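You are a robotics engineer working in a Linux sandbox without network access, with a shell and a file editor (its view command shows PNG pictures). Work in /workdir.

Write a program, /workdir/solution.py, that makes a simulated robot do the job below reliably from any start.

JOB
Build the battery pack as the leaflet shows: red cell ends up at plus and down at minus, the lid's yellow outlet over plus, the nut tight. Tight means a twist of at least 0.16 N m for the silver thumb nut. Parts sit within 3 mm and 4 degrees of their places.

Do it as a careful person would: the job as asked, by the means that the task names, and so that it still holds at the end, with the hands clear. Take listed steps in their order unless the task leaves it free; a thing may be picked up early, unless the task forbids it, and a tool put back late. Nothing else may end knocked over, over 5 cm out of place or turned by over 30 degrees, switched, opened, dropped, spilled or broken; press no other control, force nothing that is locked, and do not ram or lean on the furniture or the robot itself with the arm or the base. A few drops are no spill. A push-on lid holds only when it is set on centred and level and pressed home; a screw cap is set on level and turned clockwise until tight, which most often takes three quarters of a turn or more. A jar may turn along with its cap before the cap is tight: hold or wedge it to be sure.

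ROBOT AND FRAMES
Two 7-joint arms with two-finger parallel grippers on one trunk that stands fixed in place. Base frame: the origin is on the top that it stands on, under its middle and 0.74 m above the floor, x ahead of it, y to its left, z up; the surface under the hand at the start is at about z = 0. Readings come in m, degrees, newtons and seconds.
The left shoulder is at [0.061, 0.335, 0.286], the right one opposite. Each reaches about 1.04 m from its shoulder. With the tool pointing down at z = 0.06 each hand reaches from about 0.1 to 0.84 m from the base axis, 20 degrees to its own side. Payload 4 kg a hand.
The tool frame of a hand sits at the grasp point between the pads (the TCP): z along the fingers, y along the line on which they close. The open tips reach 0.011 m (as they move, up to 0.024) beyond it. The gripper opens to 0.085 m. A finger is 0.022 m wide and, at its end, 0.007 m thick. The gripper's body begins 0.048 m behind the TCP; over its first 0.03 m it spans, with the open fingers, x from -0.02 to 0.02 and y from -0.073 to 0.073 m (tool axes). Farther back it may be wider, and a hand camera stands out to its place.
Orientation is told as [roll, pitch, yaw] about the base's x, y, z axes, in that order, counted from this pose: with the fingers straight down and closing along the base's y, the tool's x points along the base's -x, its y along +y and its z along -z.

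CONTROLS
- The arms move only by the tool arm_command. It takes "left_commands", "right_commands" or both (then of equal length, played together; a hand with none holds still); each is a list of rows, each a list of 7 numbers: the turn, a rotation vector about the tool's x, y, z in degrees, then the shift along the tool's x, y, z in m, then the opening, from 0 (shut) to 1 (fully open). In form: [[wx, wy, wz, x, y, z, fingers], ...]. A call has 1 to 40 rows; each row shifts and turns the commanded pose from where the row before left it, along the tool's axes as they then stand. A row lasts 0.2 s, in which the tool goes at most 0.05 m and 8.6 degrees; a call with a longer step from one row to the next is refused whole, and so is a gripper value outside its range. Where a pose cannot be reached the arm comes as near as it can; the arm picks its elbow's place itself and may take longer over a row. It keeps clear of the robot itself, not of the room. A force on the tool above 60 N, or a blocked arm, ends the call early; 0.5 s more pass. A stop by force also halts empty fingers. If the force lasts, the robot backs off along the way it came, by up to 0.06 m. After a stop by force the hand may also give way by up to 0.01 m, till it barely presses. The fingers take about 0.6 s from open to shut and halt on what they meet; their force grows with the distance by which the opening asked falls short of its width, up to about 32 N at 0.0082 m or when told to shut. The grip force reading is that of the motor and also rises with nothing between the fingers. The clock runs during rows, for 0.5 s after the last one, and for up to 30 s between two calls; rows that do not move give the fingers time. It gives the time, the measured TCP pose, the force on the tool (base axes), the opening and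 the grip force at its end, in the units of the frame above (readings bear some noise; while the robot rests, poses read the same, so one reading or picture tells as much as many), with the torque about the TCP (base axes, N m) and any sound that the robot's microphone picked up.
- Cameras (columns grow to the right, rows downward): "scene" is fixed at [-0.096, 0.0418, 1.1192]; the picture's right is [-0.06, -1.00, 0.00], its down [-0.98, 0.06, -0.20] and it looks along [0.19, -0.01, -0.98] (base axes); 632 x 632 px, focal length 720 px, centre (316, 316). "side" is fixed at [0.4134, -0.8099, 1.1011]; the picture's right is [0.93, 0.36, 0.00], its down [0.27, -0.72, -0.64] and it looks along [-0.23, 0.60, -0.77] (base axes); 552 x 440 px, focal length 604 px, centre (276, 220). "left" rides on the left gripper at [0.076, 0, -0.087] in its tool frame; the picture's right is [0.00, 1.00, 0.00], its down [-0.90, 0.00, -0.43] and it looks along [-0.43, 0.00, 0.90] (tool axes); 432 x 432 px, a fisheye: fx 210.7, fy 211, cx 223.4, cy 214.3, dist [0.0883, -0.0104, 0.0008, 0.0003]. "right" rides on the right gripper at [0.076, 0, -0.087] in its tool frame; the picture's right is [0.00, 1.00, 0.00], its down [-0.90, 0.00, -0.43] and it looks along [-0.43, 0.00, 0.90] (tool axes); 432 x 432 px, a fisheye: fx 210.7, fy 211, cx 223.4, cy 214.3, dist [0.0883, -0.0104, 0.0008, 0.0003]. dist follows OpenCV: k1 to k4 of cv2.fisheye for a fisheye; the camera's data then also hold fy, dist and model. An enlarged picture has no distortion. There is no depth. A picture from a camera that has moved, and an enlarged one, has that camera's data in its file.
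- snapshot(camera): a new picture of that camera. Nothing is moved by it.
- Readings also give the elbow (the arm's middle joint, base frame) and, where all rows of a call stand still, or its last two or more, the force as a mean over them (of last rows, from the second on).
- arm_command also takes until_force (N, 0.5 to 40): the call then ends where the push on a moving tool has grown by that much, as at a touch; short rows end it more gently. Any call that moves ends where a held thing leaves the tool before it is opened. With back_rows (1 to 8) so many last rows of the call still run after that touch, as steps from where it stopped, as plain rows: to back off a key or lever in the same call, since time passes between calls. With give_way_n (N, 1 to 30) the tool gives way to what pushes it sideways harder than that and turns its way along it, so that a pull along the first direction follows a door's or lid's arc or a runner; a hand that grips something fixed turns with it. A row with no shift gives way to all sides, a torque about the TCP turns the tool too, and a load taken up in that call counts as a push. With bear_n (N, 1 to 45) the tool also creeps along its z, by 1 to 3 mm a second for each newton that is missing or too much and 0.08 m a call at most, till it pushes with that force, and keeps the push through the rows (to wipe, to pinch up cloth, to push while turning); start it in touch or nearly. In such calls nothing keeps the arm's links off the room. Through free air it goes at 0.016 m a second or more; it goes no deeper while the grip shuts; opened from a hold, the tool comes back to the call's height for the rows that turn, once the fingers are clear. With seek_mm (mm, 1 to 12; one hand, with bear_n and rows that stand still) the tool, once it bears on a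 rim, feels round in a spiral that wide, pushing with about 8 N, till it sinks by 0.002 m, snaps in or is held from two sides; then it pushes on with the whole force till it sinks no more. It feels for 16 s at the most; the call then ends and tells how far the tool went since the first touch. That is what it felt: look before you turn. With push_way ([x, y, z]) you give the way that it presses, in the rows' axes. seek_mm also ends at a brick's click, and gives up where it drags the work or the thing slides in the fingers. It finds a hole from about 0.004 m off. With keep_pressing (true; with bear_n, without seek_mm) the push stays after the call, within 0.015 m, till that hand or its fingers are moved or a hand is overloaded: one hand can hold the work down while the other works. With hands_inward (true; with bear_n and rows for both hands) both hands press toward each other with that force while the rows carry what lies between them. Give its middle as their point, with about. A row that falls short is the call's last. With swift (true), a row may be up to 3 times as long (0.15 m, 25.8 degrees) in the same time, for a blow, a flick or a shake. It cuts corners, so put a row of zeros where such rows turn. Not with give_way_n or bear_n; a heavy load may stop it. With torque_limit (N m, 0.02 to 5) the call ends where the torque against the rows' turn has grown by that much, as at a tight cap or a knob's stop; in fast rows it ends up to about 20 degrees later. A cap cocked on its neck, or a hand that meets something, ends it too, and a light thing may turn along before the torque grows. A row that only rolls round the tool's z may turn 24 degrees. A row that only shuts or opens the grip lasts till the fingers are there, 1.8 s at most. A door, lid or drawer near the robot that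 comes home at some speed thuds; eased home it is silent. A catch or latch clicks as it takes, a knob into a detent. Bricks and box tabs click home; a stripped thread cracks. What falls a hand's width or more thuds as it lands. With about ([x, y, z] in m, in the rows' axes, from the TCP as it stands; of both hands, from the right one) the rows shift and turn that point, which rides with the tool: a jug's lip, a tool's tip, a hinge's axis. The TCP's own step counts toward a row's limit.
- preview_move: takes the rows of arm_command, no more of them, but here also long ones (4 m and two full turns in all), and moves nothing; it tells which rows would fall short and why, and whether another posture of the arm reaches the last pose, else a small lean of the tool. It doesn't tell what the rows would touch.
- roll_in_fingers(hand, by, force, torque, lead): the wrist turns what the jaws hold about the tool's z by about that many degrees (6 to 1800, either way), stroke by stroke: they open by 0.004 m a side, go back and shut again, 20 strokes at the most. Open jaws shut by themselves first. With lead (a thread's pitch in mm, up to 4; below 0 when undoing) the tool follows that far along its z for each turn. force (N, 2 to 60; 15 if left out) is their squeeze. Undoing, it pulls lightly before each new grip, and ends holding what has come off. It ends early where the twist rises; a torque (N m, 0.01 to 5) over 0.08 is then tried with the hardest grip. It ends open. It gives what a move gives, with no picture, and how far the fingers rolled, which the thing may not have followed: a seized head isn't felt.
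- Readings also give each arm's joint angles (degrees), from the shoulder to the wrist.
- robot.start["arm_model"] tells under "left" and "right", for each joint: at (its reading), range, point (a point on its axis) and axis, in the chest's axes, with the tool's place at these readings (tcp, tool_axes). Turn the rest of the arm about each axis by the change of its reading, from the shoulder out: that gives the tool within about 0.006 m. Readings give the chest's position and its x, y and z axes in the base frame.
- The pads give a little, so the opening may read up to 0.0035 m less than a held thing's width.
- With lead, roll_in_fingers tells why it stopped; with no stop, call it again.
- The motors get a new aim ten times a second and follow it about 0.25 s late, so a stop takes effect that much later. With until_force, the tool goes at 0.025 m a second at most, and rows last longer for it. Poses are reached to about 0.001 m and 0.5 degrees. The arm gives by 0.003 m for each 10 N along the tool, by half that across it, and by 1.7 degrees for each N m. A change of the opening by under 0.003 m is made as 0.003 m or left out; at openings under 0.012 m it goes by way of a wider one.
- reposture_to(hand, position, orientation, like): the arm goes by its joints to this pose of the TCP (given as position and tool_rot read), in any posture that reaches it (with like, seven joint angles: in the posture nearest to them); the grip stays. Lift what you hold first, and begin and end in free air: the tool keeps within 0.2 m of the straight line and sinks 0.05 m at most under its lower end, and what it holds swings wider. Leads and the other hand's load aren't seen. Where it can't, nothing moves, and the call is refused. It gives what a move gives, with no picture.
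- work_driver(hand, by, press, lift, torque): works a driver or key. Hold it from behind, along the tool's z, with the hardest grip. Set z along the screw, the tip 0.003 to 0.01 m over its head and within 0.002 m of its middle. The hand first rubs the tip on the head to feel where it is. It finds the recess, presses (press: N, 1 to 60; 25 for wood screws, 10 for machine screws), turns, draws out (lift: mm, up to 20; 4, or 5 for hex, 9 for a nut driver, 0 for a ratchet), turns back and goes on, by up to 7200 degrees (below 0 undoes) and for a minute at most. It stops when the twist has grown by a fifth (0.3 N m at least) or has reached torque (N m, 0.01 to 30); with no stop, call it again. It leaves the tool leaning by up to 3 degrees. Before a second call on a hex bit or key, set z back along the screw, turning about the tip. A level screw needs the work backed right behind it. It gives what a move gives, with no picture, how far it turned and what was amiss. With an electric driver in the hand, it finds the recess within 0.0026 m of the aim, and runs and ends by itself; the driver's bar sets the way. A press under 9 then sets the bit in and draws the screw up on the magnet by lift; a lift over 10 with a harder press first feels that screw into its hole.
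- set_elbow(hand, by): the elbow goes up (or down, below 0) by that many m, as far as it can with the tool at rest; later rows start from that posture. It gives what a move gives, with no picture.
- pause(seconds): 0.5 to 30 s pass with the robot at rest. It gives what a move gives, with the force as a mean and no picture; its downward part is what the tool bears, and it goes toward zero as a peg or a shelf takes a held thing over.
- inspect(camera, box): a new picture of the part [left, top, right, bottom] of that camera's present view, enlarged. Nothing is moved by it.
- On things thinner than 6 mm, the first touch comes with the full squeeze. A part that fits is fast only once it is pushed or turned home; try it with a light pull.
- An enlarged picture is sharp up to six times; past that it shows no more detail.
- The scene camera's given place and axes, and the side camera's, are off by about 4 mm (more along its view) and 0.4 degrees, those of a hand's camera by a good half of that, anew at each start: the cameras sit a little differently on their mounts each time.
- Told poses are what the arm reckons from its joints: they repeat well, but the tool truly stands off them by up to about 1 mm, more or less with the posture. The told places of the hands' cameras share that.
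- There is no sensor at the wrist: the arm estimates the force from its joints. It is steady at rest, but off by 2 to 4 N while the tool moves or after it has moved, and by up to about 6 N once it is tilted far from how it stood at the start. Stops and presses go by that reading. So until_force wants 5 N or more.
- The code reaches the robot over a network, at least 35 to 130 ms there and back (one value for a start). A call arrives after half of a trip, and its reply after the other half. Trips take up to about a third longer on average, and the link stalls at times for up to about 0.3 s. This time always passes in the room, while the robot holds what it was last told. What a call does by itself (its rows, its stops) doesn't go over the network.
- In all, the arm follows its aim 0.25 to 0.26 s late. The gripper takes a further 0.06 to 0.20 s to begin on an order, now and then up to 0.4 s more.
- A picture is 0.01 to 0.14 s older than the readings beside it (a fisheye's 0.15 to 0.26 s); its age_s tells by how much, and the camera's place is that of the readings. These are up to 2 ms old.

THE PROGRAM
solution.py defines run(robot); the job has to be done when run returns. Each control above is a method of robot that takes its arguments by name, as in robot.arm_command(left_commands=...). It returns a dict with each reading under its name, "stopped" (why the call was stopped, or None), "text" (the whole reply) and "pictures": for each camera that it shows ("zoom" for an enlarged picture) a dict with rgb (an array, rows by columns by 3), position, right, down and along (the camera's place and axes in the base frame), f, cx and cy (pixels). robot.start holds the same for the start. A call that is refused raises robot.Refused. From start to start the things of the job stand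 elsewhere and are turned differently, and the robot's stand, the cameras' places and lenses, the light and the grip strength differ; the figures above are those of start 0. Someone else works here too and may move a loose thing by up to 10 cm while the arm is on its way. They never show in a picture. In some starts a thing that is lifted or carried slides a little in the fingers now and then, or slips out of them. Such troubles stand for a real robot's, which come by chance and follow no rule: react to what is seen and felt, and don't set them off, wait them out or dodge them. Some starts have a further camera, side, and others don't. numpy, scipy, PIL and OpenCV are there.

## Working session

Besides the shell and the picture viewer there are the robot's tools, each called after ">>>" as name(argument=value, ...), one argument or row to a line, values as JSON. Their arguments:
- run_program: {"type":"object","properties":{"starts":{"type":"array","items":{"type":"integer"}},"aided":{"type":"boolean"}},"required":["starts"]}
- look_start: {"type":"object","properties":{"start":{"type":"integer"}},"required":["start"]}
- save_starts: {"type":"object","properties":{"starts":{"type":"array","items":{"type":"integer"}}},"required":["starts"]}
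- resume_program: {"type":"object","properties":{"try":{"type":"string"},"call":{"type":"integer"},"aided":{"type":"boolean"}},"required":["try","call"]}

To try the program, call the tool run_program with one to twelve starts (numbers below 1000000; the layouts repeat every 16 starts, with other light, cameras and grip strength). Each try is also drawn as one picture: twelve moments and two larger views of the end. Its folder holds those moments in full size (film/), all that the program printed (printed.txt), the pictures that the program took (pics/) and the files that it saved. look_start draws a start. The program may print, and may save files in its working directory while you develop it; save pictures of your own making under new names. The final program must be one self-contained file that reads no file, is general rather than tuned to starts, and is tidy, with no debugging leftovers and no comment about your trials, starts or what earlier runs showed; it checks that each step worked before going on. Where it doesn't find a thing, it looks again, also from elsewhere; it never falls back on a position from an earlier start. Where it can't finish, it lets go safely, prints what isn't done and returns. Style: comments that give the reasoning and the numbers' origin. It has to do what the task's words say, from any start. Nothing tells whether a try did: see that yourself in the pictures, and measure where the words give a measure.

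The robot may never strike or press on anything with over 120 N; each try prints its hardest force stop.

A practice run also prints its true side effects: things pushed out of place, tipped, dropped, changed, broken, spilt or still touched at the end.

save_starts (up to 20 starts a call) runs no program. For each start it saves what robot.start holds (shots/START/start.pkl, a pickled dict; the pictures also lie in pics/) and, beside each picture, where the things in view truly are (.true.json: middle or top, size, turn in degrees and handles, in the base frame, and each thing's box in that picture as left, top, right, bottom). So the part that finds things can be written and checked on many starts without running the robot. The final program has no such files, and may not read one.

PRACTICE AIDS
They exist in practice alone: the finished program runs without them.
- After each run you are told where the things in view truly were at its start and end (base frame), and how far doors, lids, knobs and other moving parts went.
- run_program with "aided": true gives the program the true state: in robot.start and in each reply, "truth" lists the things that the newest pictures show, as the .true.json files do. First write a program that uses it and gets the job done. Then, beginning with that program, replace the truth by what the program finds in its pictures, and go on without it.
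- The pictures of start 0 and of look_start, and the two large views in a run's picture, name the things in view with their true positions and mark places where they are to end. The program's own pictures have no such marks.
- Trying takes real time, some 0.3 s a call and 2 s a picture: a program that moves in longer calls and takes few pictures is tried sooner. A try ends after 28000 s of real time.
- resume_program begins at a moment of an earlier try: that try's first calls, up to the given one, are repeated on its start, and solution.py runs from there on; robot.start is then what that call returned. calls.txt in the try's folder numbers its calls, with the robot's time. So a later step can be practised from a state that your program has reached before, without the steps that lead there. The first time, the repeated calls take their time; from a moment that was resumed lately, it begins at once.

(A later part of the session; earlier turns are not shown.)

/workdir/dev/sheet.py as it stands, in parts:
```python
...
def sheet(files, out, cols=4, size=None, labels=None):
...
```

```bash
cd /workdir; ls runs/034_start114/pics | grep png | tr '\n' ' '; echo; sed -n '360,500p' runs/034_start114/calls.txt | cut -c1-110 | grep -v preview
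```

```text
000_left.png 000_right.png 000_scene.png 000_side.png 001_zoom.png 008_zoom.png 009_zoom.png 010_zoom.png 011_zoom.png 012_zoom.png 020_zoom.png 024_zoom.png 028_zoom.png 032_zoom.png 043_zoom.png 047_zoom.png 051_zoom.png 055_zoom.png 061_zoom.png 070_zoom.png 081_zoom.png 086_zoom.png 087_zoom.png 092_zoom.png 101_zoom.png 109_zoom.png 120_zoom.png 123_zoom.png 132_zoom.png 139_zoom.png 149_zoom.png 154_zoom.png 162_zoom.png 169_zoom.png 179_zoom.png 182_zoom.png 191_zoom.png 198_zoom.png 209_zoom.png 218_zoom.png 227_zoom.png 237_zoom.png 242_zoom.png 248_zoom.png 257_zoom.png 264_zoom.png 273_zoom.png 277_zoom.png 286_zoom.png 293_zoom.png 302_zoom.png 305_zoom.png 309_zoom.png 318_zoom.png 325_zoom.png 335_zoom.png 338_zoom.png 344_zoom.png 348_zoom.png 351_zoom.png 360_zoom.png 363_zoom.png 375_zoom.png 381_zoom.png 387_zoom.png 392_zoom.png 395_zoom.png 400_zoom.png 404_zoom.png 408_zoom.png 417_zoom.png 424_zoom.png 429_zoom.png 433_zoom.png 444_zoom.png 447_zoom.png 451_zoom.png 455_zoom.png 458_zoom.png 468_zoom.png 474_zoom.png 484_zoom.png 487_zoom.png 501_zoom.png 504_zoom.png 517_zoom.png 520_zoom.png 531_zoom.png 551_zoom.png 
360 643.2 s arm_command
361 643.4 s inspect
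364 646.6 s arm_command
365 649.4 s reposture_to
366 652.1 s reposture_to
367 653.6 s arm_command
368 655.1 s arm_command
369 656.5 s arm_command
370 656.6 s inspect
371 657.9 s arm_command
372 659.5 s arm_command
373 661.3 s reposture_to
374 665.0 s reposture_to
375 668.8 s reposture_to
376 670.2 s arm_command
377 670.3 s inspect
378 674.6 s reposture_to
379 678.8 s reposture_to
380 680.2 s arm_command
381 680.3 s inspect
382 683.9 s reposture_to
383 687.0 s reposture_to
384 688.5 s arm_command
385 688.6 s inspect
386 690.6 s arm_command
387 699.1 s reposture_to
388 700.5 s arm_command
389 701.7 s arm_command
390 727.8 s roll_in_fingers
391 728.8 s arm_command
392 730.4 s arm_command
393 732.4 s reposture_to
394 733.8 s arm_command
395 734.0 s inspect
396 734.9 s reposture_to
397 736.3 s arm_command
398 736.4 s inspect
399 739.3 s reposture_to
400 742.1 s reposture_to
401 743.5 s arm_command
402 743.6 s inspect
403 747.5 s reposture_to
404 750.0 s reposture_to
405 751.4 s arm_command
406 751.6 s inspect
407 760.1 s reposture_to
408 761.5 s arm_command
409 761.6 s inspect
412 763.8 s arm_command
413 764.8 s arm_command
414 772.3 s reposture_to
415 773.7 s arm_command
416 777.2 s arm_command
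417 778.6 s arm_command
418 778.7 s inspect
419 780.5 s arm_command
420 782.0 s arm_command
421 784.0 s arm_command
422 789.8 s reposture_to
423 791.3 s arm_command
424 791.4 s inspect
425 792.7 s reposture_to
426 794.1 s arm_command
427 795.8 s arm_command
428 800.2 s arm_command
429 801.6 s arm_command
430 802.6 s arm_command
431 804.4 s arm_command
432 807.1 s reposture_to
433 808.5 s arm_command
434 808.6 s inspect
435 809.5 s reposture_to
436 811.0 s arm_command
437 811.0 s inspect
438 812.7 s arm_command
439 820.5 s reposture_to
440 822.0 s arm_command
441 823.0 s arm_command
442 894.2 s roll_in_fingers
443 895.3 s arm_command
444 897.1 s arm_command
445 905.6 s reposture_to
446 914.1 s reposture_to
447 916.0 s reposture_to
448 917.5 s arm_command
449 917.6 s inspect
450 918.5 s reposture_to
451 920.0 s arm_command
452 920.1 s inspect
453 921.9 s arm_command
454 926.3 s reposture_to
455 927.9 s arm_command
456 929.1 s arm_command
457 999.4 s roll_in_fingers
458 1000.4 s arm_command
459 1002.0 s arm_command
460 1010.5 s reposture_to
461 1019.0 s reposture_to
462 1020.9 s reposture_to
463 1022.4 s arm_command
464 1022.5 s inspect
465 1023.5 s reposture_to
466 1025.0 s arm_command
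467 1025.1 s inspect
468 1027.0 s arm_command
469 1031.2 s reposture_to
470 1032.7 s arm_command
471 1033.9 s arm_command
472 1050.6 s roll_in_fingers
473 1051.7 s arm_command
474 1053.2 s arm_command
475 1054.3 s reposture_to
476 1055.8 s arm_command
477 1055.9 s inspect
478 1057.7 s arm_command
479 1059.3 s reposture_to
480 1060.7 s arm_command
481 1062.0 s arm_command
482 1068.7 s roll_in_fingers
483 1069.9 s arm_command
484 1071.3 s arm_command
485 1078.9 s roll_in_fingers
486 1080.2 s arm_command
487 1081.5 s arm_command
488 1089.2 s roll_in_fingers
489 1090.4 s arm_command
490 1091.8 s arm_command
491 1104.6 s roll_in_fingers
492 1105.6 s arm_command
493 1107.4 s arm_command
494 1109.5 s reposture_to
495 1110.9 s arm_command
496 1111.0 s inspect
497 1115.0 s reposture_to
498 1118.9 s reposture_to
499 1120.3 s arm_command
```

```bash
cd /workdir; cat dev/src/20_vision.py
```

```text
# -------------------------------------------------------------------- vision


def over(value, level, width):
    """A soft test of value > level."""
    return np.clip((value - level) / width + 0.5, 0, 1)


def colour_maps(rgb):
    """How well each pixel agrees with each of COLOURS.

    The log ratios u = red / green and v = blue / green hardly change with the
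    light. They are near (1.2, -0.1) for red, (0.65, -0.65) orange, (-0.7, -0.6)
    green, (-0.6, 0.3) the spacer, (-0.2, 0.1) the mat, (0.1, -1.2) yellow and
    (0.15, -0.3) wood; the limits lie about halfway between neighbours. Glare
    pales red and blue, and so does shade with blue, so there the limits ease.
    """
    red, green, blue = np.moveaxis(np.log(rgb + 10), -1, 0)
    u, v, level = red - green, blue - green, rgb.max(axis=-1)
    neutral = over(v - u, -0.26, 0.14) * over(u - v, -0.2, 0.14) * over(u + v, -0.25, 0.2) * over(-u, -0.25, 0.2)
    maps = dict(
        red=over(u + (level - 180).clip(0) / 250, 0.5, 0.3) * over(u + 1.8 * v, 0.15, 0.4),
        green=over(-u, 0.2, 0.2) * over(-v, 0.15, 0.2),
        blue=over(v - u, np.interp(level, (40, 120, 200), (0.42, 0.62, 0.33)), 0.2) * over(v, 0.08, 0.1),
        yellow=over(-v, 0.65, 0.3) * over(-u, -0.32, 0.15) * over(u, -0.15, 0.1) * over(level, 90, 40),
        orange=over(u, 0.42, 0.15) * over(-u - 1.8 * v, -0.15, 0.4),
        black=over(-level, -90, 50),
        grey=neutral * over(-level, -175, 50),   # the black lid, also in glare
        silver=neutral * over(level, 85, 50),
        white=neutral * over(level, 125, 60),
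        wood=over(u - v, 0.25, 0.14) * over(-u, -0.45, 0.15) * over(u, 0.02, 0.08))
    return np.stack([maps[name] for name in COLOURS]).astype(np.float32)


def blurred(image, sigma):
    return cv2.GaussianBlur(image, (0, 0), sigma)


def camera_frame(picture):
    axes = np.array([picture["right"], picture["down"], picture["along"]]).T
    return pose(picture["position"], Rotation.from_matrix(axes).as_matrix())


class View:
    """A pinhole picture and its camera; `focus` is the point whose distance sets the scale."""

    def __init__(self, picture, focus, mount=np.eye(4), gains=(1, 1, 1), blinds=()):
        self.rgb, self.focus = np.float32(picture["rgb"]) * np.float32(gains), np.asarray(focus, float)
        self.frame = camera_frame(picture) @ mount
        self.lens = np.array([[picture["f"], 0, picture["cx"]], [0, picture["f"], picture["cy"]], [0, 0, 1]])
        self.eye = self.frame[:3, 3]
        self.pixel = (self.focus - self.eye) @ self.frame[:3, 2] / picture["f"]   # metres
        self.tones = blurred(np.log(self.rgb + 25), 0.8)
        # Pixels that the robot itself covers, and those at the border, tell nothing.
        self.shown = np.zeros(self.rgb.shape[:2], np.uint8)
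        self.shown[2:-2, 2:-2] = 1
        self.layers = {}
        for points in blinds:
            self.hide(points)

    def hide(self, points):
        """Leaves out what lies behind the convex body with these corners."""
        cv2.fillConvexPoly(self.shown, cv2.convexHull(self.project(points).astype(np.int32)), 0)
        self.layers.clear()

    def matrix(self, mount=np.eye(4)):
        return self.lens @ inv(self.frame @ mount)[:3]

    def project(self, points, mount=np.eye(4)):
        matrix = self.matrix(mount)
        image = np.atleast_2d(points) @ matrix[:, :3].T + matrix[:, 3]
        return image[:, :2] / np.maximum(image[:, 2:], 0.005)

    def shows(self, points):
        height, width = self.shown.shape
        u, v = np.rint(np.clip(self.project(points), 0, [width - 1, height - 1])).astype(int).T
        return self.shown[v, u] > 0

    def at_height(self, pixel, z):
        ray = self.frame[:3, :3] @ inv(self.lens) @ [*pixel, 1]
        return self.eye + ray * (z - self.eye[2]) / min(ray[2], -1e-3)

    def match(self, thing):
        return self.layer(thing.model.grain).rate(thing.model, thing.pose[None], thing.floor)[0]

    def colour(self, name, points):
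        layer = self.layer(0.001)
        index, _ = layer.locate(layer.matrix[None], points)
        return layer.colours[COLOURS.index(name)].take(index).mean()

    def balance(self, shell):
        """The gains that make the shell's top the slightly warm white that it is."""
        spots = SHELL.spots[SHELL.spots[:, 7] == COLOURS.index("white"), :3]
        pixels = np.float32(self.project(carried(shell.pose, spots)))
        samples = cv2.remap(self.rgb, pixels[None], None, cv2.INTER_NEAREST)[0]
        white = samples[samples[:, 2] >= np.median(samples[:, 2])].mean(0) + 1
        return np.clip(np.array([1.02, 1, 0.95]) * white[1] / white, 0.85, 1.18)

    def layer(self, grain, smear=0.0):
        """The colour maps and the edge field, at `grain` metres a pixel if the picture is finer."""
        if (grain, smear) not in self.layers:
            self.layers[grain, smear] = Layer(self, min(1.0, self.pixel / grain), smear)
        return self.layers[grain, smear]


class Layer:
    """A view made ready for rating many poses at once."""

    def __init__(self, view, scale, smear):
        size = max(8, round(view.rgb.shape[1] * scale)), max(8, round(view.rgb.shape[0] * scale))
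        rgb = cv2.resize(view.rgb, size, interpolation=cv2.INTER_AREA)
        sx, sy = size[0] / view.rgb.shape[1], size[1] / view.rgb.shape[0]
        self.shrink = np.array([[sx, 0, (sx - 1) / 2], [0, sy, (sy - 1) / 2], [0, 0, 1]])
        self.matrix, self.eye, self.size = self.shrink @ view.matrix(), view.eye, size
        self.pixel = view.pixel / sx
        self.shown = cv2.resize(view.shown, size, interpolation=cv2.INTER_NEAREST).astype(np.float32)
        self.shown[[0, -1]] = self.shown[:, [0, -1]] = 0
        self.colours = colour_maps(rgb)
        # Edges are kept as vectors of twice their angle, so that either polarity
        # counts alike, and level off with contrast, so that faint ones count too.
        tones = blurred(np.log(rgb + 25), 0.6)
        gx, gy = (cv2.Sobel(tones, cv2.CV_32F, *order, scale=1 / 8) for order in ((1, 0), (0, 1)))
        field = np.stack([(gy * gy - gx * gx).mean(-1), (-2 * gx * gy).mean(-1)])
        self.field = field / ((gx * gx + gy * gy).mean(-1) + 0.035 ** 2)
        if smear:
            sigma = smear / self.pixel
            self.colours = np.stack([blurred(plane, sigma) for plane in self.colours])
            self.field = np.stack([blurred(plane, sigma) for plane in self.field]) * float(np.hypot(1, sigma / 1.5))

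    def locate(self, matrices, points):
        """Flat pixel indices of the points under each matrix, and their homogeneous places."""
        image = matrices[..., :3] @ points.T + matrices[..., 3:]
        depth = np.maximum(image[:, 2], 0.005)
        u = np.clip(image[:, 0] / depth + 0.5, 0, self.size[0] - 1).astype(np.intp)
        v = np.clip(image[:, 1] / depth + 0.5, 0, self.size[1] - 1).astype(np.intp)
        return v * self.size[0] + u, image

    def rate(self, model, poses, floor=-1.0, thin=1):
        """Agreement, 0 to 1, of the model's colours and edges with the picture at each pose."""
        poses = facing(model, poses, self.eye).astype(np.float32)
        matrices = self.matrix.astype(np.float32) @ poses
        eye = np.einsum("nji,nj->ni", poses[:, :3, :3], self.eye.astype(np.float32) - poses[:, :3, 3])

        def frontal(points, normals):
            return (eye @ normals.T - (points * normals).sum(1)) / norm(eye, axis=1, keepdims=True)

        def mean(points, index, weight, value):
            # What is hidden is mostly forgiven, up to about half of the whole.
            weight = weight * (poses[:, 2, :3] @ points.T + poses[:, 2, 3:] > floor)
            seen = weight * self.shown.take(index)
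            whole = weight.sum(1) + 1e-12
            return (seen * value).sum(1) / np.maximum(0.75 * seen.sum(1) + 0.25 * whole, 0.65 * whole)

        spots = model.spots[::thin].astype(np.float32)
        index, _ = self.locate(matrices, spots[:, :3])
        value = self.colours.take(index + spots[:, 7].astype(np.intp) * self.shown.size)
        cosine = np.maximum(frontal(spots[:, :3], spots[:, 3:6]), 0)
        weight = spots[:, 6] * cosine
        if model is NUT:   # polished metal is only sure to be bright where it mirrors the ceiling
            up = poses[:, 2, :3]
            rising = 2 * cosine * (up @ spots[:, 3:6].T) - (up * unit(eye)).sum(1, keepdims=True)
            weight = weight * np.clip(0.5 + 2 * rising, 0.1, 1)
        colour = mean(spots[:, :3], index, weight, value)

        edges = model.edges[::thin].astype(np.float32)
        points = edges[:, :3]
        index, image = self.locate(matrices, points)
        along = matrices[..., :3] @ edges[:, 3:6].T
        du, dv = ((along[:, i] * image[:, 2] - image[:, i] * along[:, 2]) for i in (0, 1))
        length = du * du + dv * dv + 1e-12
        value = (self.field[0].take(index) * (du * du - dv * dv) + self.field[1].take(index) * 2 * du * dv) / length
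        one, other = frontal(points, edges[:, 6:9]) > 0, frontal(points, edges[:, 9:12]) > 0
        # On the outline, where only one face shows, the model's colour has to end.
        beyond, _ = self.locate(matrices, points + model.spacing * unit(edges[:, 6:9] + edges[:, 9:12]))
        value = value - 0.7 * (one != other) * self.colours[COLOURS.index(model.keys[0])].take(beyond)
        outline = mean(points, index, (one | other) * edges[:, 12] * np.sqrt(length), value)
        return colour * (0.2 + 0.8 * outline)

    def seeds(self, model, most):
        """Pixels of the view at which the model's key colours stand out on its scale."""
        key = self.colours[[COLOURS.index(name) for name in model.keys]].max(0) * self.shown
        size = model.high - model.low
        sigma = 0.25 * np.sqrt(size.max() * np.median(size)) / self.pixel
        contrast = blurred(key, sigma) - blurred(key, 2.5 * sigma)
        span = 2 * int(0.7 * sigma) + 3
        v, u = np.nonzero((contrast >= cv2.dilate(contrast, np.ones((span, span)))) & (contrast > 0.03))
        order = np.argsort(-contrast[v, u])[:most]
        return (np.c_[u, v, np.ones(len(u))][order] @ inv(self.shrink).T)[:, :2]


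def facing(model, poses, eye):
    """The poses, with a round model rolled to face the camera."""
    if not model.is_round:
        return poses
    axis, toward = poses[..., :3, 2], eye - poses[..., :3, 3]
    side = unit(np.cross(axis, toward + 1e-7 * X))
    return pose(poses[..., :3, 3], np.stack([np.cross(side, axis), side, axis], axis=-1))


def resting(up):
    """A rotation that makes the direction `up` point up."""
    return turn(X, 180) if up[2] < -0.9999 else swing(up, Z)


def search(view, thing, spread, axes=np.eye(3), grounded=False):
    """The best pose near the thing's; `spread` is the doubt in its three shifts and turns.

    A cloud of guesses is rated, and the next cloud is drawn more narrowly
    round the best few. In a wide search the first clouds are rated on a
    smeared copy of the picture, where a near miss still counts. A grounded
    guess is lowered till it touches the table.
    """
    model, spread = thing.model, np.array(spread, float)
    random = np.random.default_rng(0)
    any_way, wide = spread[5] >= 180, spread[0] > 0.005
    count = 200 if not spread[3:].any() else 1200 if wide and not model.is_round else 600
    guesses = random.normal(0, spread, (count, 6))
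    guesses[0] = 0
    width = np.minimum(spread, 30) / 2.5
    for rank in range(7):
        poses = nudged(thing.pose, guesses, axes)
        if grounded:
            poses[:, 2, 3] = -(poses[:, 2, :3] @ model.edges[:, :3].T).min(1)
        layer = view.layer(model.grain, smear=2 * model.grain * (wide and rank < 3))
        match = layer.rate(model, poses, thing.floor, thin=3 if rank < 4 else 1)
        order = np.argsort(-match)
        if rank == 3 and match[order[0]] < 0.12:
            break
        best = guesses[order[:max(2, 20 - 4 * rank)]]
        fresh = best[random.integers(len(best), size=count // (3 if rank < 3 else 6))]
        guesses = np.vstack([best, fresh + random.normal(0, width, fresh.shape)])
        if any_way and not model.is_round:
            # A long part also fits fairly well end for end, or a hole further along.
            slide = np.r_[poses[order[0], :2, 0], np.zeros(4)] * spread[0]
            guesses = np.vstack([guesses, best + [0, 0, 0, 0, 0, 180],
                                 best[0] + np.outer(np.linspace(-4, 4, 61), slide)])
        width = width * 0.6
    return Thing(model, poses[order[0]], match[order[0]], thing.floor)


def inside(thing, point, margin=0.0):
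    """Whether the point lies over or under a level thing's outline."""
    local = carried(inv(thing.pose), point)[:2]
    return np.all(local > thing.model.low[:2] - margin) and np.all(local < thing.model.high[:2] + margin)


def distinct(things):
    """The best of each group of matches that claim the same room."""
    kept = []
    for thing in sorted(things, key=lambda t: -t.match):
        if not any(clash(thing, other) for other in kept):
            kept.append(thing)
    return kept


def spine(thing):
    """Points along a thing's longest axis."""
    size = thing.model.high - thing.model.low
    return carried(thing.pose, np.outer(np.linspace(-0.4, 0.4, 9), size * (size == size.max())))


def clash(a, b):
    if a.model is b.model is LEAFLET:
        return apart(a.pose, b.pose) < 0.35
    gaps = norm(spine(a)[:, None] - spine(b)[None], axis=2)
    return gaps.min() < (0.017 if a.model is b.model else 0.011) or apart(a.pose, b.pose) < 0.012


def detect(view, model, supports=(), expected=(), most=12):
    """Matches of the model in the view, best first.

    Each seed is tried in every way that the model can rest, on the table and
    on or in those `supports` (thing, height of its top, depth of its holes)
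    that lie under it.
    """
    size = (model.high - model.low).max()
    found = []
    layer = view.layer(model.grain)
    seeds = [*layer.seeds(model, most), *(view.project(place)[0] for place in expected)]
    if model is RACK:   # it is the colour of the table, but the cells in it stand out
        seeds += [*layer.seeds(CELL, 5)]
    if model is LID:    # shadows are as dark, but its outlet stands out
        seeds += [*layer.seeds(OUTLET, 2)]
    for pixel in seeds:
        trials = []
        for (up, height), (holder, top, depth) in itertools.product(model.rests, [(None, 0, 0), *supports]):
            sunk = model is CELL and up[2] != 0 and depth > 0
            place = view.at_height(pixel, height + top - sunk * depth)
            if holder is None or inside(holder, place, 0.02):
                start = Thing(model, pose(place, resting(up)), floor=top if sunk else -1)
                any_way = not (model.is_round and abs(up[2]) == 1)
                trial = search(view, start, (0.15 * size, 0.15 * size, 0, 0, 0, 180 * any_way))
                if (inside(holder, trial.place) if holder else
                        not any(inside(other, trial.place, -0.003) for other, _, _ in supports)):
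                    trials.append(trial)
        # From afar a nut looks much the same however it lies; the usual way goes first.
        found += sorted(trials, key=lambda t: -t.match - 0.05 * (abs(t.up[2]) > 0.99))[:1]
    return distinct(found)


def detect_leaflets(view, shell):
    """Leaflets stand behind the work and face the robot; arms and wall are as white, so no seeds."""
    (up, height), = LEAFLET.rests
    guesses = [Thing(LEAFLET, pose([shell.place[0] + 0.27, shell.place[1] + dy, height], turn(Z, -90) @ resting(up)))
               for dy in np.arange(-0.8, 0.81, 0.1)]
    return distinct([search(view, guess, (0.05, 0.05, 0, 0, 0, 8)) for guess in guesses])


def find_edges(view, model, at, reach, floor, mount):
    """The model's visible edge points, the picture's edges within `reach` of them, and their normals."""
    points, tangents = carried(at, model.edges[:, :3]), model.edges[:, 3:6] @ at[:3, :3].T
    toward = unit(view.eye - points)
    frontal = np.maximum(*[(model.edges[:, i:i + 3] @ at[:3, :3].T * toward).sum(1) for i in (6, 9)])
    keep = ((frontal > 0.02) & (points[:, 2] > floor) & view.shows(points)
            & (norm(np.cross(tangents, toward), axis=1) > 0.15))
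    if not keep.any():
        return np.empty((0, 3)), np.empty((0, 2)), np.empty((0, 2))
    pixels = view.project(points[keep], mount)
    along = unit(view.project(points[keep] + 1e-4 * tangents[keep], mount) - pixels)
    across = along[:, ::-1] * [1, -1]
    reach = max(reach / view.pixel, 1.5)
    offsets = np.arange(-reach - 1.5, reach + 1.6, 0.5)
    profile = 0
    for slide in (-1.5, 0, 1.5):
        line = (pixels + slide * along)[:, None] + offsets[:, None] * across[:, None]
        profile = profile + cv2.remap(view.tones, line.astype(np.float32), None, cv2.INTER_CUBIC) / 3
    slope, offsets = norm(profile[:, 4:] - profile[:, :-4], axis=2), offsets[2:-2]
    # Of several edges the strong and near one is taken; a parabola gives its exact place.
    peak = (slope[:, 1:-1] >= slope[:, :-2]) & (slope[:, 1:-1] > slope[:, 2:]) & (slope[:, 1:-1] > 0.06)
    worth = peak * np.sqrt(slope[:, 1:-1]) * np.exp(-(offsets[1:-1] / reach) ** 2)
    index, rows = worth.argmax(1) + 1, np.arange(len(pixels))
    a, b, c = (slope[rows, index + i] for i in (-1, 0, 1))
    offset = offsets[index] + 0.25 * (a - c) / np.minimum(a - 2 * b + c, -1e-9)
    good = worth.max(1) > 0
    return model.edges[keep, :3][good], (pixels + offset[:, None] * across)[good], across[good]


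def snugness(view, thing):
    """How many of the thing's edge points lie within about 0.25 mm of an edge in the picture."""
    at = facing(thing.model, thing.pose, view.eye)
    points, pixels, across = find_edges(view, thing.model, at, 0.0005, thing.floor, np.eye(4))
    error = ((view.project(carried(at, points)) - pixels) * across).sum(1) * view.pixel
    return np.exp(-(error / 0.00025) ** 2).sum()


def fit(thing, views, doubt, axes=np.eye(3), mount_doubt=np.zeros(6), reach=0.003, guides=()):
    """The thing moved till its edges lie on those of the pictures, and the camera's correction.

    `doubt` tells how far it may be off in each of the three shifts and turns,
    in `axes`; `mount_doubt` the same for the camera on its mount. Where the views
    disagree at first, `guides` gives the pose at which each one shows the thing.
    """
    model, doubts = thing.model, np.r_[doubt, mount_doubt]
    free = doubts > 0
    start = facing(model, thing.pose, views[0].eye)

    def unpack(values):
        step = np.zeros(12)
        step[free] = values * doubts[free]
        return nudged(start, step[:6], axes), nudged(np.eye(4), step[6:])

    def misfit(values, found, noise):
        at, mount = unpack(values)
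        parts = [values]
        for view, (points, pixels, across) in zip(views, found):
            # Edge errors are mostly shared, so that a picture counts as some 20
            # measurements; Cauchy's loss mutes the edges of other things.
            error = ((view.project(carried(at, points), mount) - pixels) * across).sum(1)
            error = error / max(noise / view.pixel, 0.4)
            parts.append(np.sign(error) * np.sqrt(np.log1p(error ** 2) * 20 / max(len(error), 20)))
        return np.concatenate(parts)

    values = np.zeros(free.sum())
    for window in np.geomspace(reach, reach / 4, 4):
        at, mount = unpack(values)
        found = [find_edges(view, model, guide, window, thing.floor, mount)
                 for view, guide in zip(views, guides or [at] * len(views))]
        values = least_squares(misfit, values, args=(found, 0.003 if guides else window / 5), max_nfev=8).x
        guides = ()
    at, mount = unpack(values)
    return Thing(model, at, thing.match, thing.floor), mount


class Camera:
    """A fixed camera, or that of a hand."""

    def __init__(self, robot, name, blinds, arm=None):
        self.robot, self.name, self.blinds, self.arm = robot, name, blinds, arm
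        self.data = robot.start["pictures"][name]
        self.frame = camera_frame(self.data)
        if arm:
            self.frame = inv(arm.tool) @ self.frame
        self.mount, self.gains = np.eye(4), np.ones(3)   # corrections, found at the shell

    def look(self, focus, half):
        """An enlarged view of what lies within `half` of the focus, or None if that is out of sight."""
        data = self.data
        x, y, z = carried(inv(self.arm.tool @ self.frame if self.arm else self.frame), focus)
        off_axis = np.arctan2(np.hypot(x, y), z)
        radius = np.tan(min(off_axis, 1.5))
        if data.get("model") == "fisheye":
            radius = off_axis * (1 + np.polyval([*data["dist"][::-1], 0], off_axis ** 2))
        middle = np.array([data["cx"], data["cy"]]) + data["f"] * radius * unit(np.array([x, y]))
        size = np.array(data["rgb"].shape[1::-1])
        span = min(2 * data["f"] * np.arctan(half / norm([x, y, z])), size.min())
        if np.any(abs(middle - size / 2) > size / 2 + span / 4):
            return None
        corner = np.clip(middle - span / 2, 0, size - span)
        return self.enlarged([*corner, *(corner + span)], focus)

    def look_wide(self):
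        """All that a fixed camera sees."""
        along = self.frame[:3, 2]
        focus = self.frame[:3, 3] - along * self.frame[2, 3] / min(along[2], -0.2)
        return self.enlarged([0, 0, *self.data["rgb"].shape[1::-1]], focus)

    def enlarged(self, box, focus):
        picture = self.robot.inspect(camera=self.name, box=[int(edge) for edge in box])["pictures"]["zoom"]
        return View(picture, focus, self.mount, self.gains, self.blinds())
```

```bash
cd /workdir; cat dev/sheet.py; python3 - <<'E'
import sys; sys.path.insert(0,'dev')
from sheet import sheet
n=[375,381,387,392,395,400,404,408,417,424,429,433,444,447,451,455,458,468,474,484,487,501,504,517,520,531,551]
sheet(['runs/034_start114/pics/%03d_zoom.png'%i for i in n[7:]],'view/a.png',5,320,[str(i) for i in n[7:]])
E
```

```text
import sys, cv2, numpy as np
def sheet(files, out, cols=4, size=None, labels=None):
    ims=[]
    for i,f in enumerate(files):
        im=cv2.imread(f) if isinstance(f,str) else f
        if size: im=cv2.resize(im,size,interpolation=cv2.INTER_AREA if size[0]<im.shape[1] else cv2.INTER_CUBIC)
        im=im.copy()
        if labels: cv2.putText(im,str(labels[i]),(5,18),cv2.FONT_HERSHEY_SIMPLEX,0.6,(0,255,255),2)
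        ims.append(im)
    h=max(i.shape[0] for i in ims); w=max(i.shape[1] for i in ims)
    rows=(len(ims)+cols-1)//cols
    S=np.zeros((rows*h,cols*w,3),np.uint8)
    for k,im in enumerate(ims):
        r,c=divmod(k,cols); S[r*h:r*h+im.shape[0],c*w:c*w+im.shape[1]]=im
    cv2.imwrite(out,S)Traceback (most recent call last):
  File "<stdin>", line 4, in <module>
  File "/workdir/dev/sheet.py", line 6, in sheet
    if size: im=cv2.resize(im,size,interpolation=cv2.INTER_AREA if size[0]<im.shape[1] else cv2.INTER_CUBIC)
                                                                   ~~~~^^^
TypeError: 'int' object is not subscriptable
```

View /workdir/view/a.png

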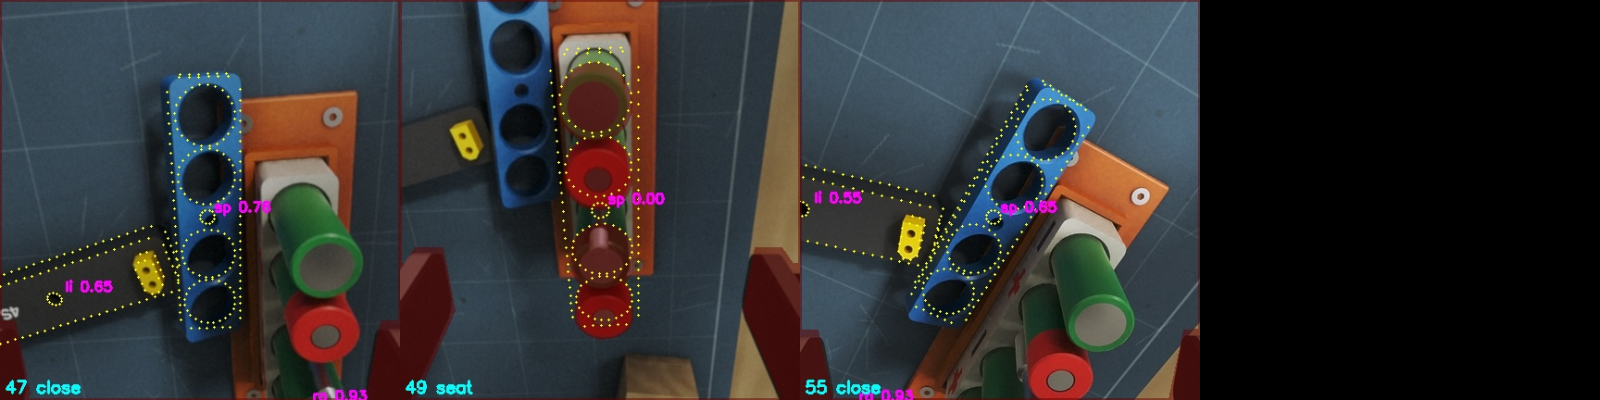

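```bash
cd /workdir; python3 - <<'E'
import sys; sys.path.insert(0,'dev')
from sheet import sheet
n=[375,381,387,392,395,400,404,408,417,424,429,433,444,447,451,455,458,468,474,484,487,501,504,517,520,531,551]
sheet(['runs/034_start114/pics/%03d_zoom.png'%i for i in n[7:]],'view/a.png',5,(320,320),[str(i) for i in n[7:]])
E
```

```text
(no output)
```

View /workdir/view/a.png

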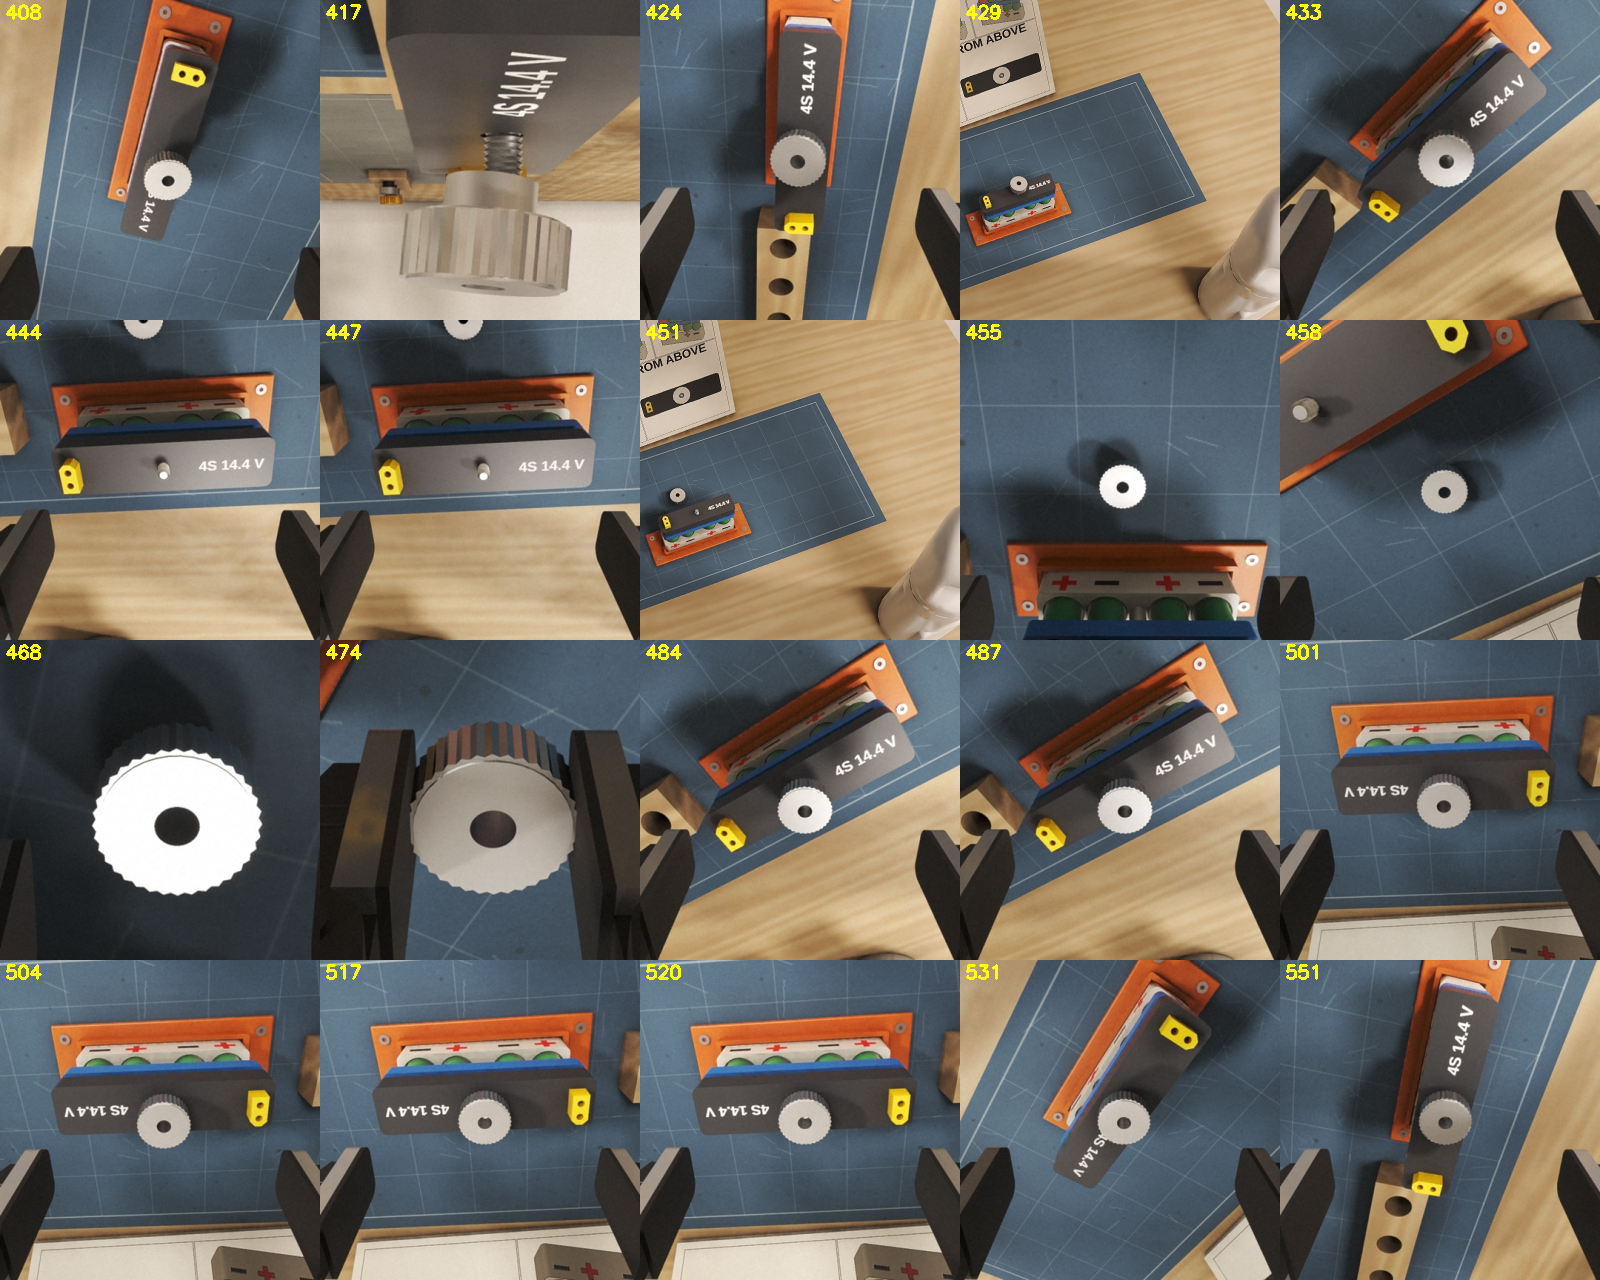

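```bash
cd /workdir; python3 - <<'E'
import sys; sys.path.insert(0,'dev')
from sheet import sheet
n=[344,348,351,360,363,375,381,387,392,395,400,404]
sheet(['runs/034_start114/pics/%03d_zoom.png'%i for i in n],'view/a.png',4,(400,400),[str(i) for i in n])
E
sed -n '300,362p' runs/034_start114/calls.txt | cut -c1-110 | grep -v preview
```

```text
300 517.2 s arm_command
301 517.3 s inspect
302 521.9 s reposture_to
303 525.0 s reposture_to
304 526.4 s arm_command
305 526.5 s inspect
306 535.1 s reposture_to
307 536.5 s arm_command
308 536.6 s inspect
309 539.7 s reposture_to
310 542.4 s reposture_to
311 543.8 s arm_command
312 546.5 s reposture_to
313 549.0 s reposture_to
314 551.6 s reposture_to
315 553.0 s arm_command
316 553.1 s inspect
317 564.7 s reposture_to
318 566.1 s arm_command
319 566.2 s inspect
322 568.4 s arm_command
323 571.0 s reposture_to
324 573.7 s reposture_to
325 576.3 s reposture_to
326 578.1 s reposture_to
327 579.5 s arm_command
328 580.5 s arm_command
329 581.9 s arm_command
330 582.1 s inspect
331 583.7 s arm_command
332 585.6 s reposture_to
333 588.9 s reposture_to
334 592.2 s reposture_to
335 593.6 s arm_command
336 593.8 s inspect
337 596.2 s reposture_to
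338 598.6 s reposture_to
339 601.0 s reposture_to
340 602.5 s arm_command
341 602.6 s inspect
342 605.6 s reposture_to
343 608.2 s reposture_to
344 610.8 s reposture_to
345 612.2 s arm_command
346 612.3 s inspect
347 613.2 s reposture_to
348 614.6 s arm_command
349 614.8 s inspect
350 617.4 s reposture_to
351 620.0 s reposture_to
352 622.5 s reposture_to
353 624.0 s arm_command
354 624.3 s inspect
355 628.6 s reposture_to
356 631.8 s reposture_to
357 633.2 s arm_command
358 633.3 s inspect
359 641.8 s reposture_to
360 643.2 s arm_command
361 643.4 s inspect
```

View /workdir/view/a.png

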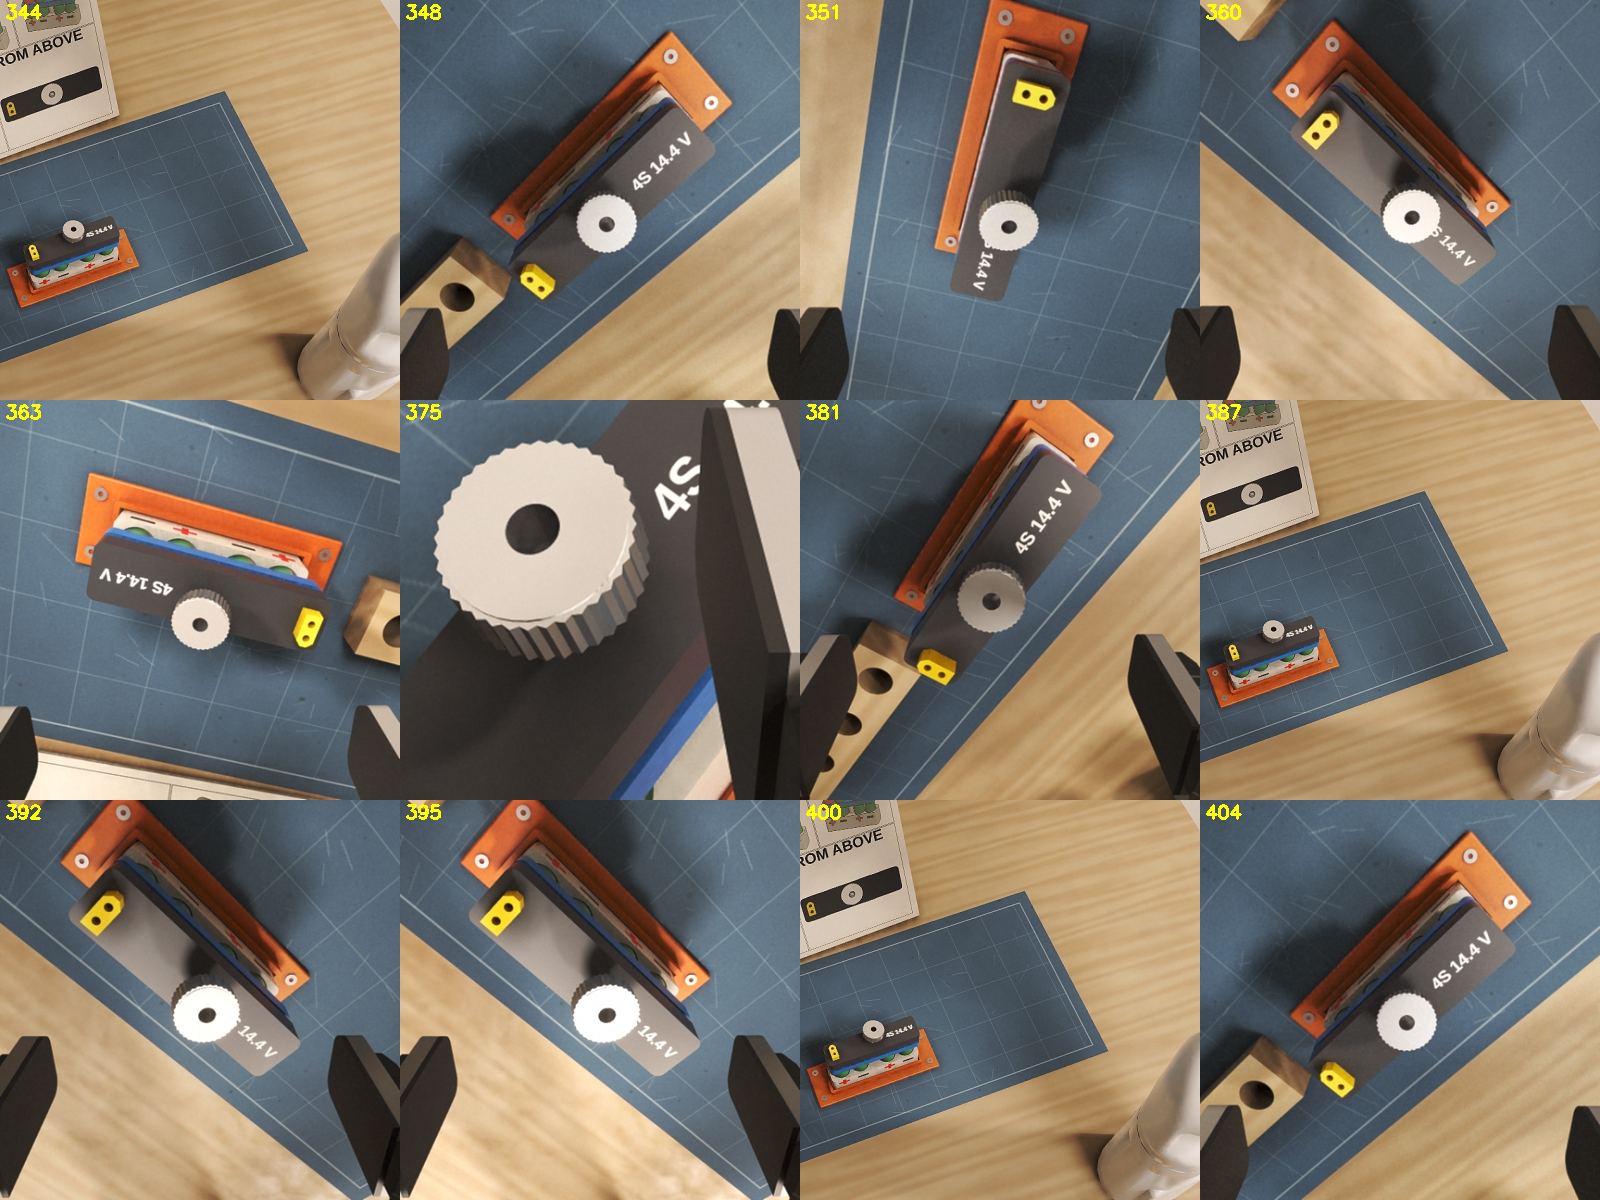

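```bash
cd /workdir; python3 - <<'E'
import sys; sys.path.insert(0,'dev')
from sheet import sheet
n=[286,293,302,305,309,318,325,335,338]
sheet(['runs/034_start114/pics/%03d_zoom.png'%i for i in n],'view/a.png',3,(480,480),[str(i) for i in n])
E
sed -n '262,301p' runs/034_start114/calls.txt | cut -c1-110 | grep -v preview
```

```text
262 447.6 s inspect
263 450.5 s reposture_to
264 451.9 s arm_command
265 452.0 s inspect
266 459.1 s reposture_to
267 460.5 s arm_command
268 460.6 s inspect
271 463.1 s arm_command
272 464.1 s arm_command
273 471.0 s reposture_to
274 472.4 s arm_command
275 476.0 s arm_command
276 477.4 s arm_command
277 477.5 s inspect
278 479.3 s arm_command
279 480.9 s arm_command
280 483.0 s arm_command
281 487.0 s reposture_to
282 488.4 s arm_command
283 488.5 s inspect
284 490.0 s reposture_to
285 491.4 s arm_command
286 493.2 s arm_command
287 497.6 s arm_command
288 499.1 s arm_command
289 500.1 s arm_command
290 501.9 s arm_command
291 504.6 s reposture_to
292 506.0 s arm_command
293 506.1 s inspect
294 507.1 s reposture_to
295 508.6 s arm_command
296 508.7 s inspect
297 511.1 s reposture_to
298 513.4 s reposture_to
299 515.8 s reposture_to
300 517.2 s arm_command
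301 517.3 s inspect
```

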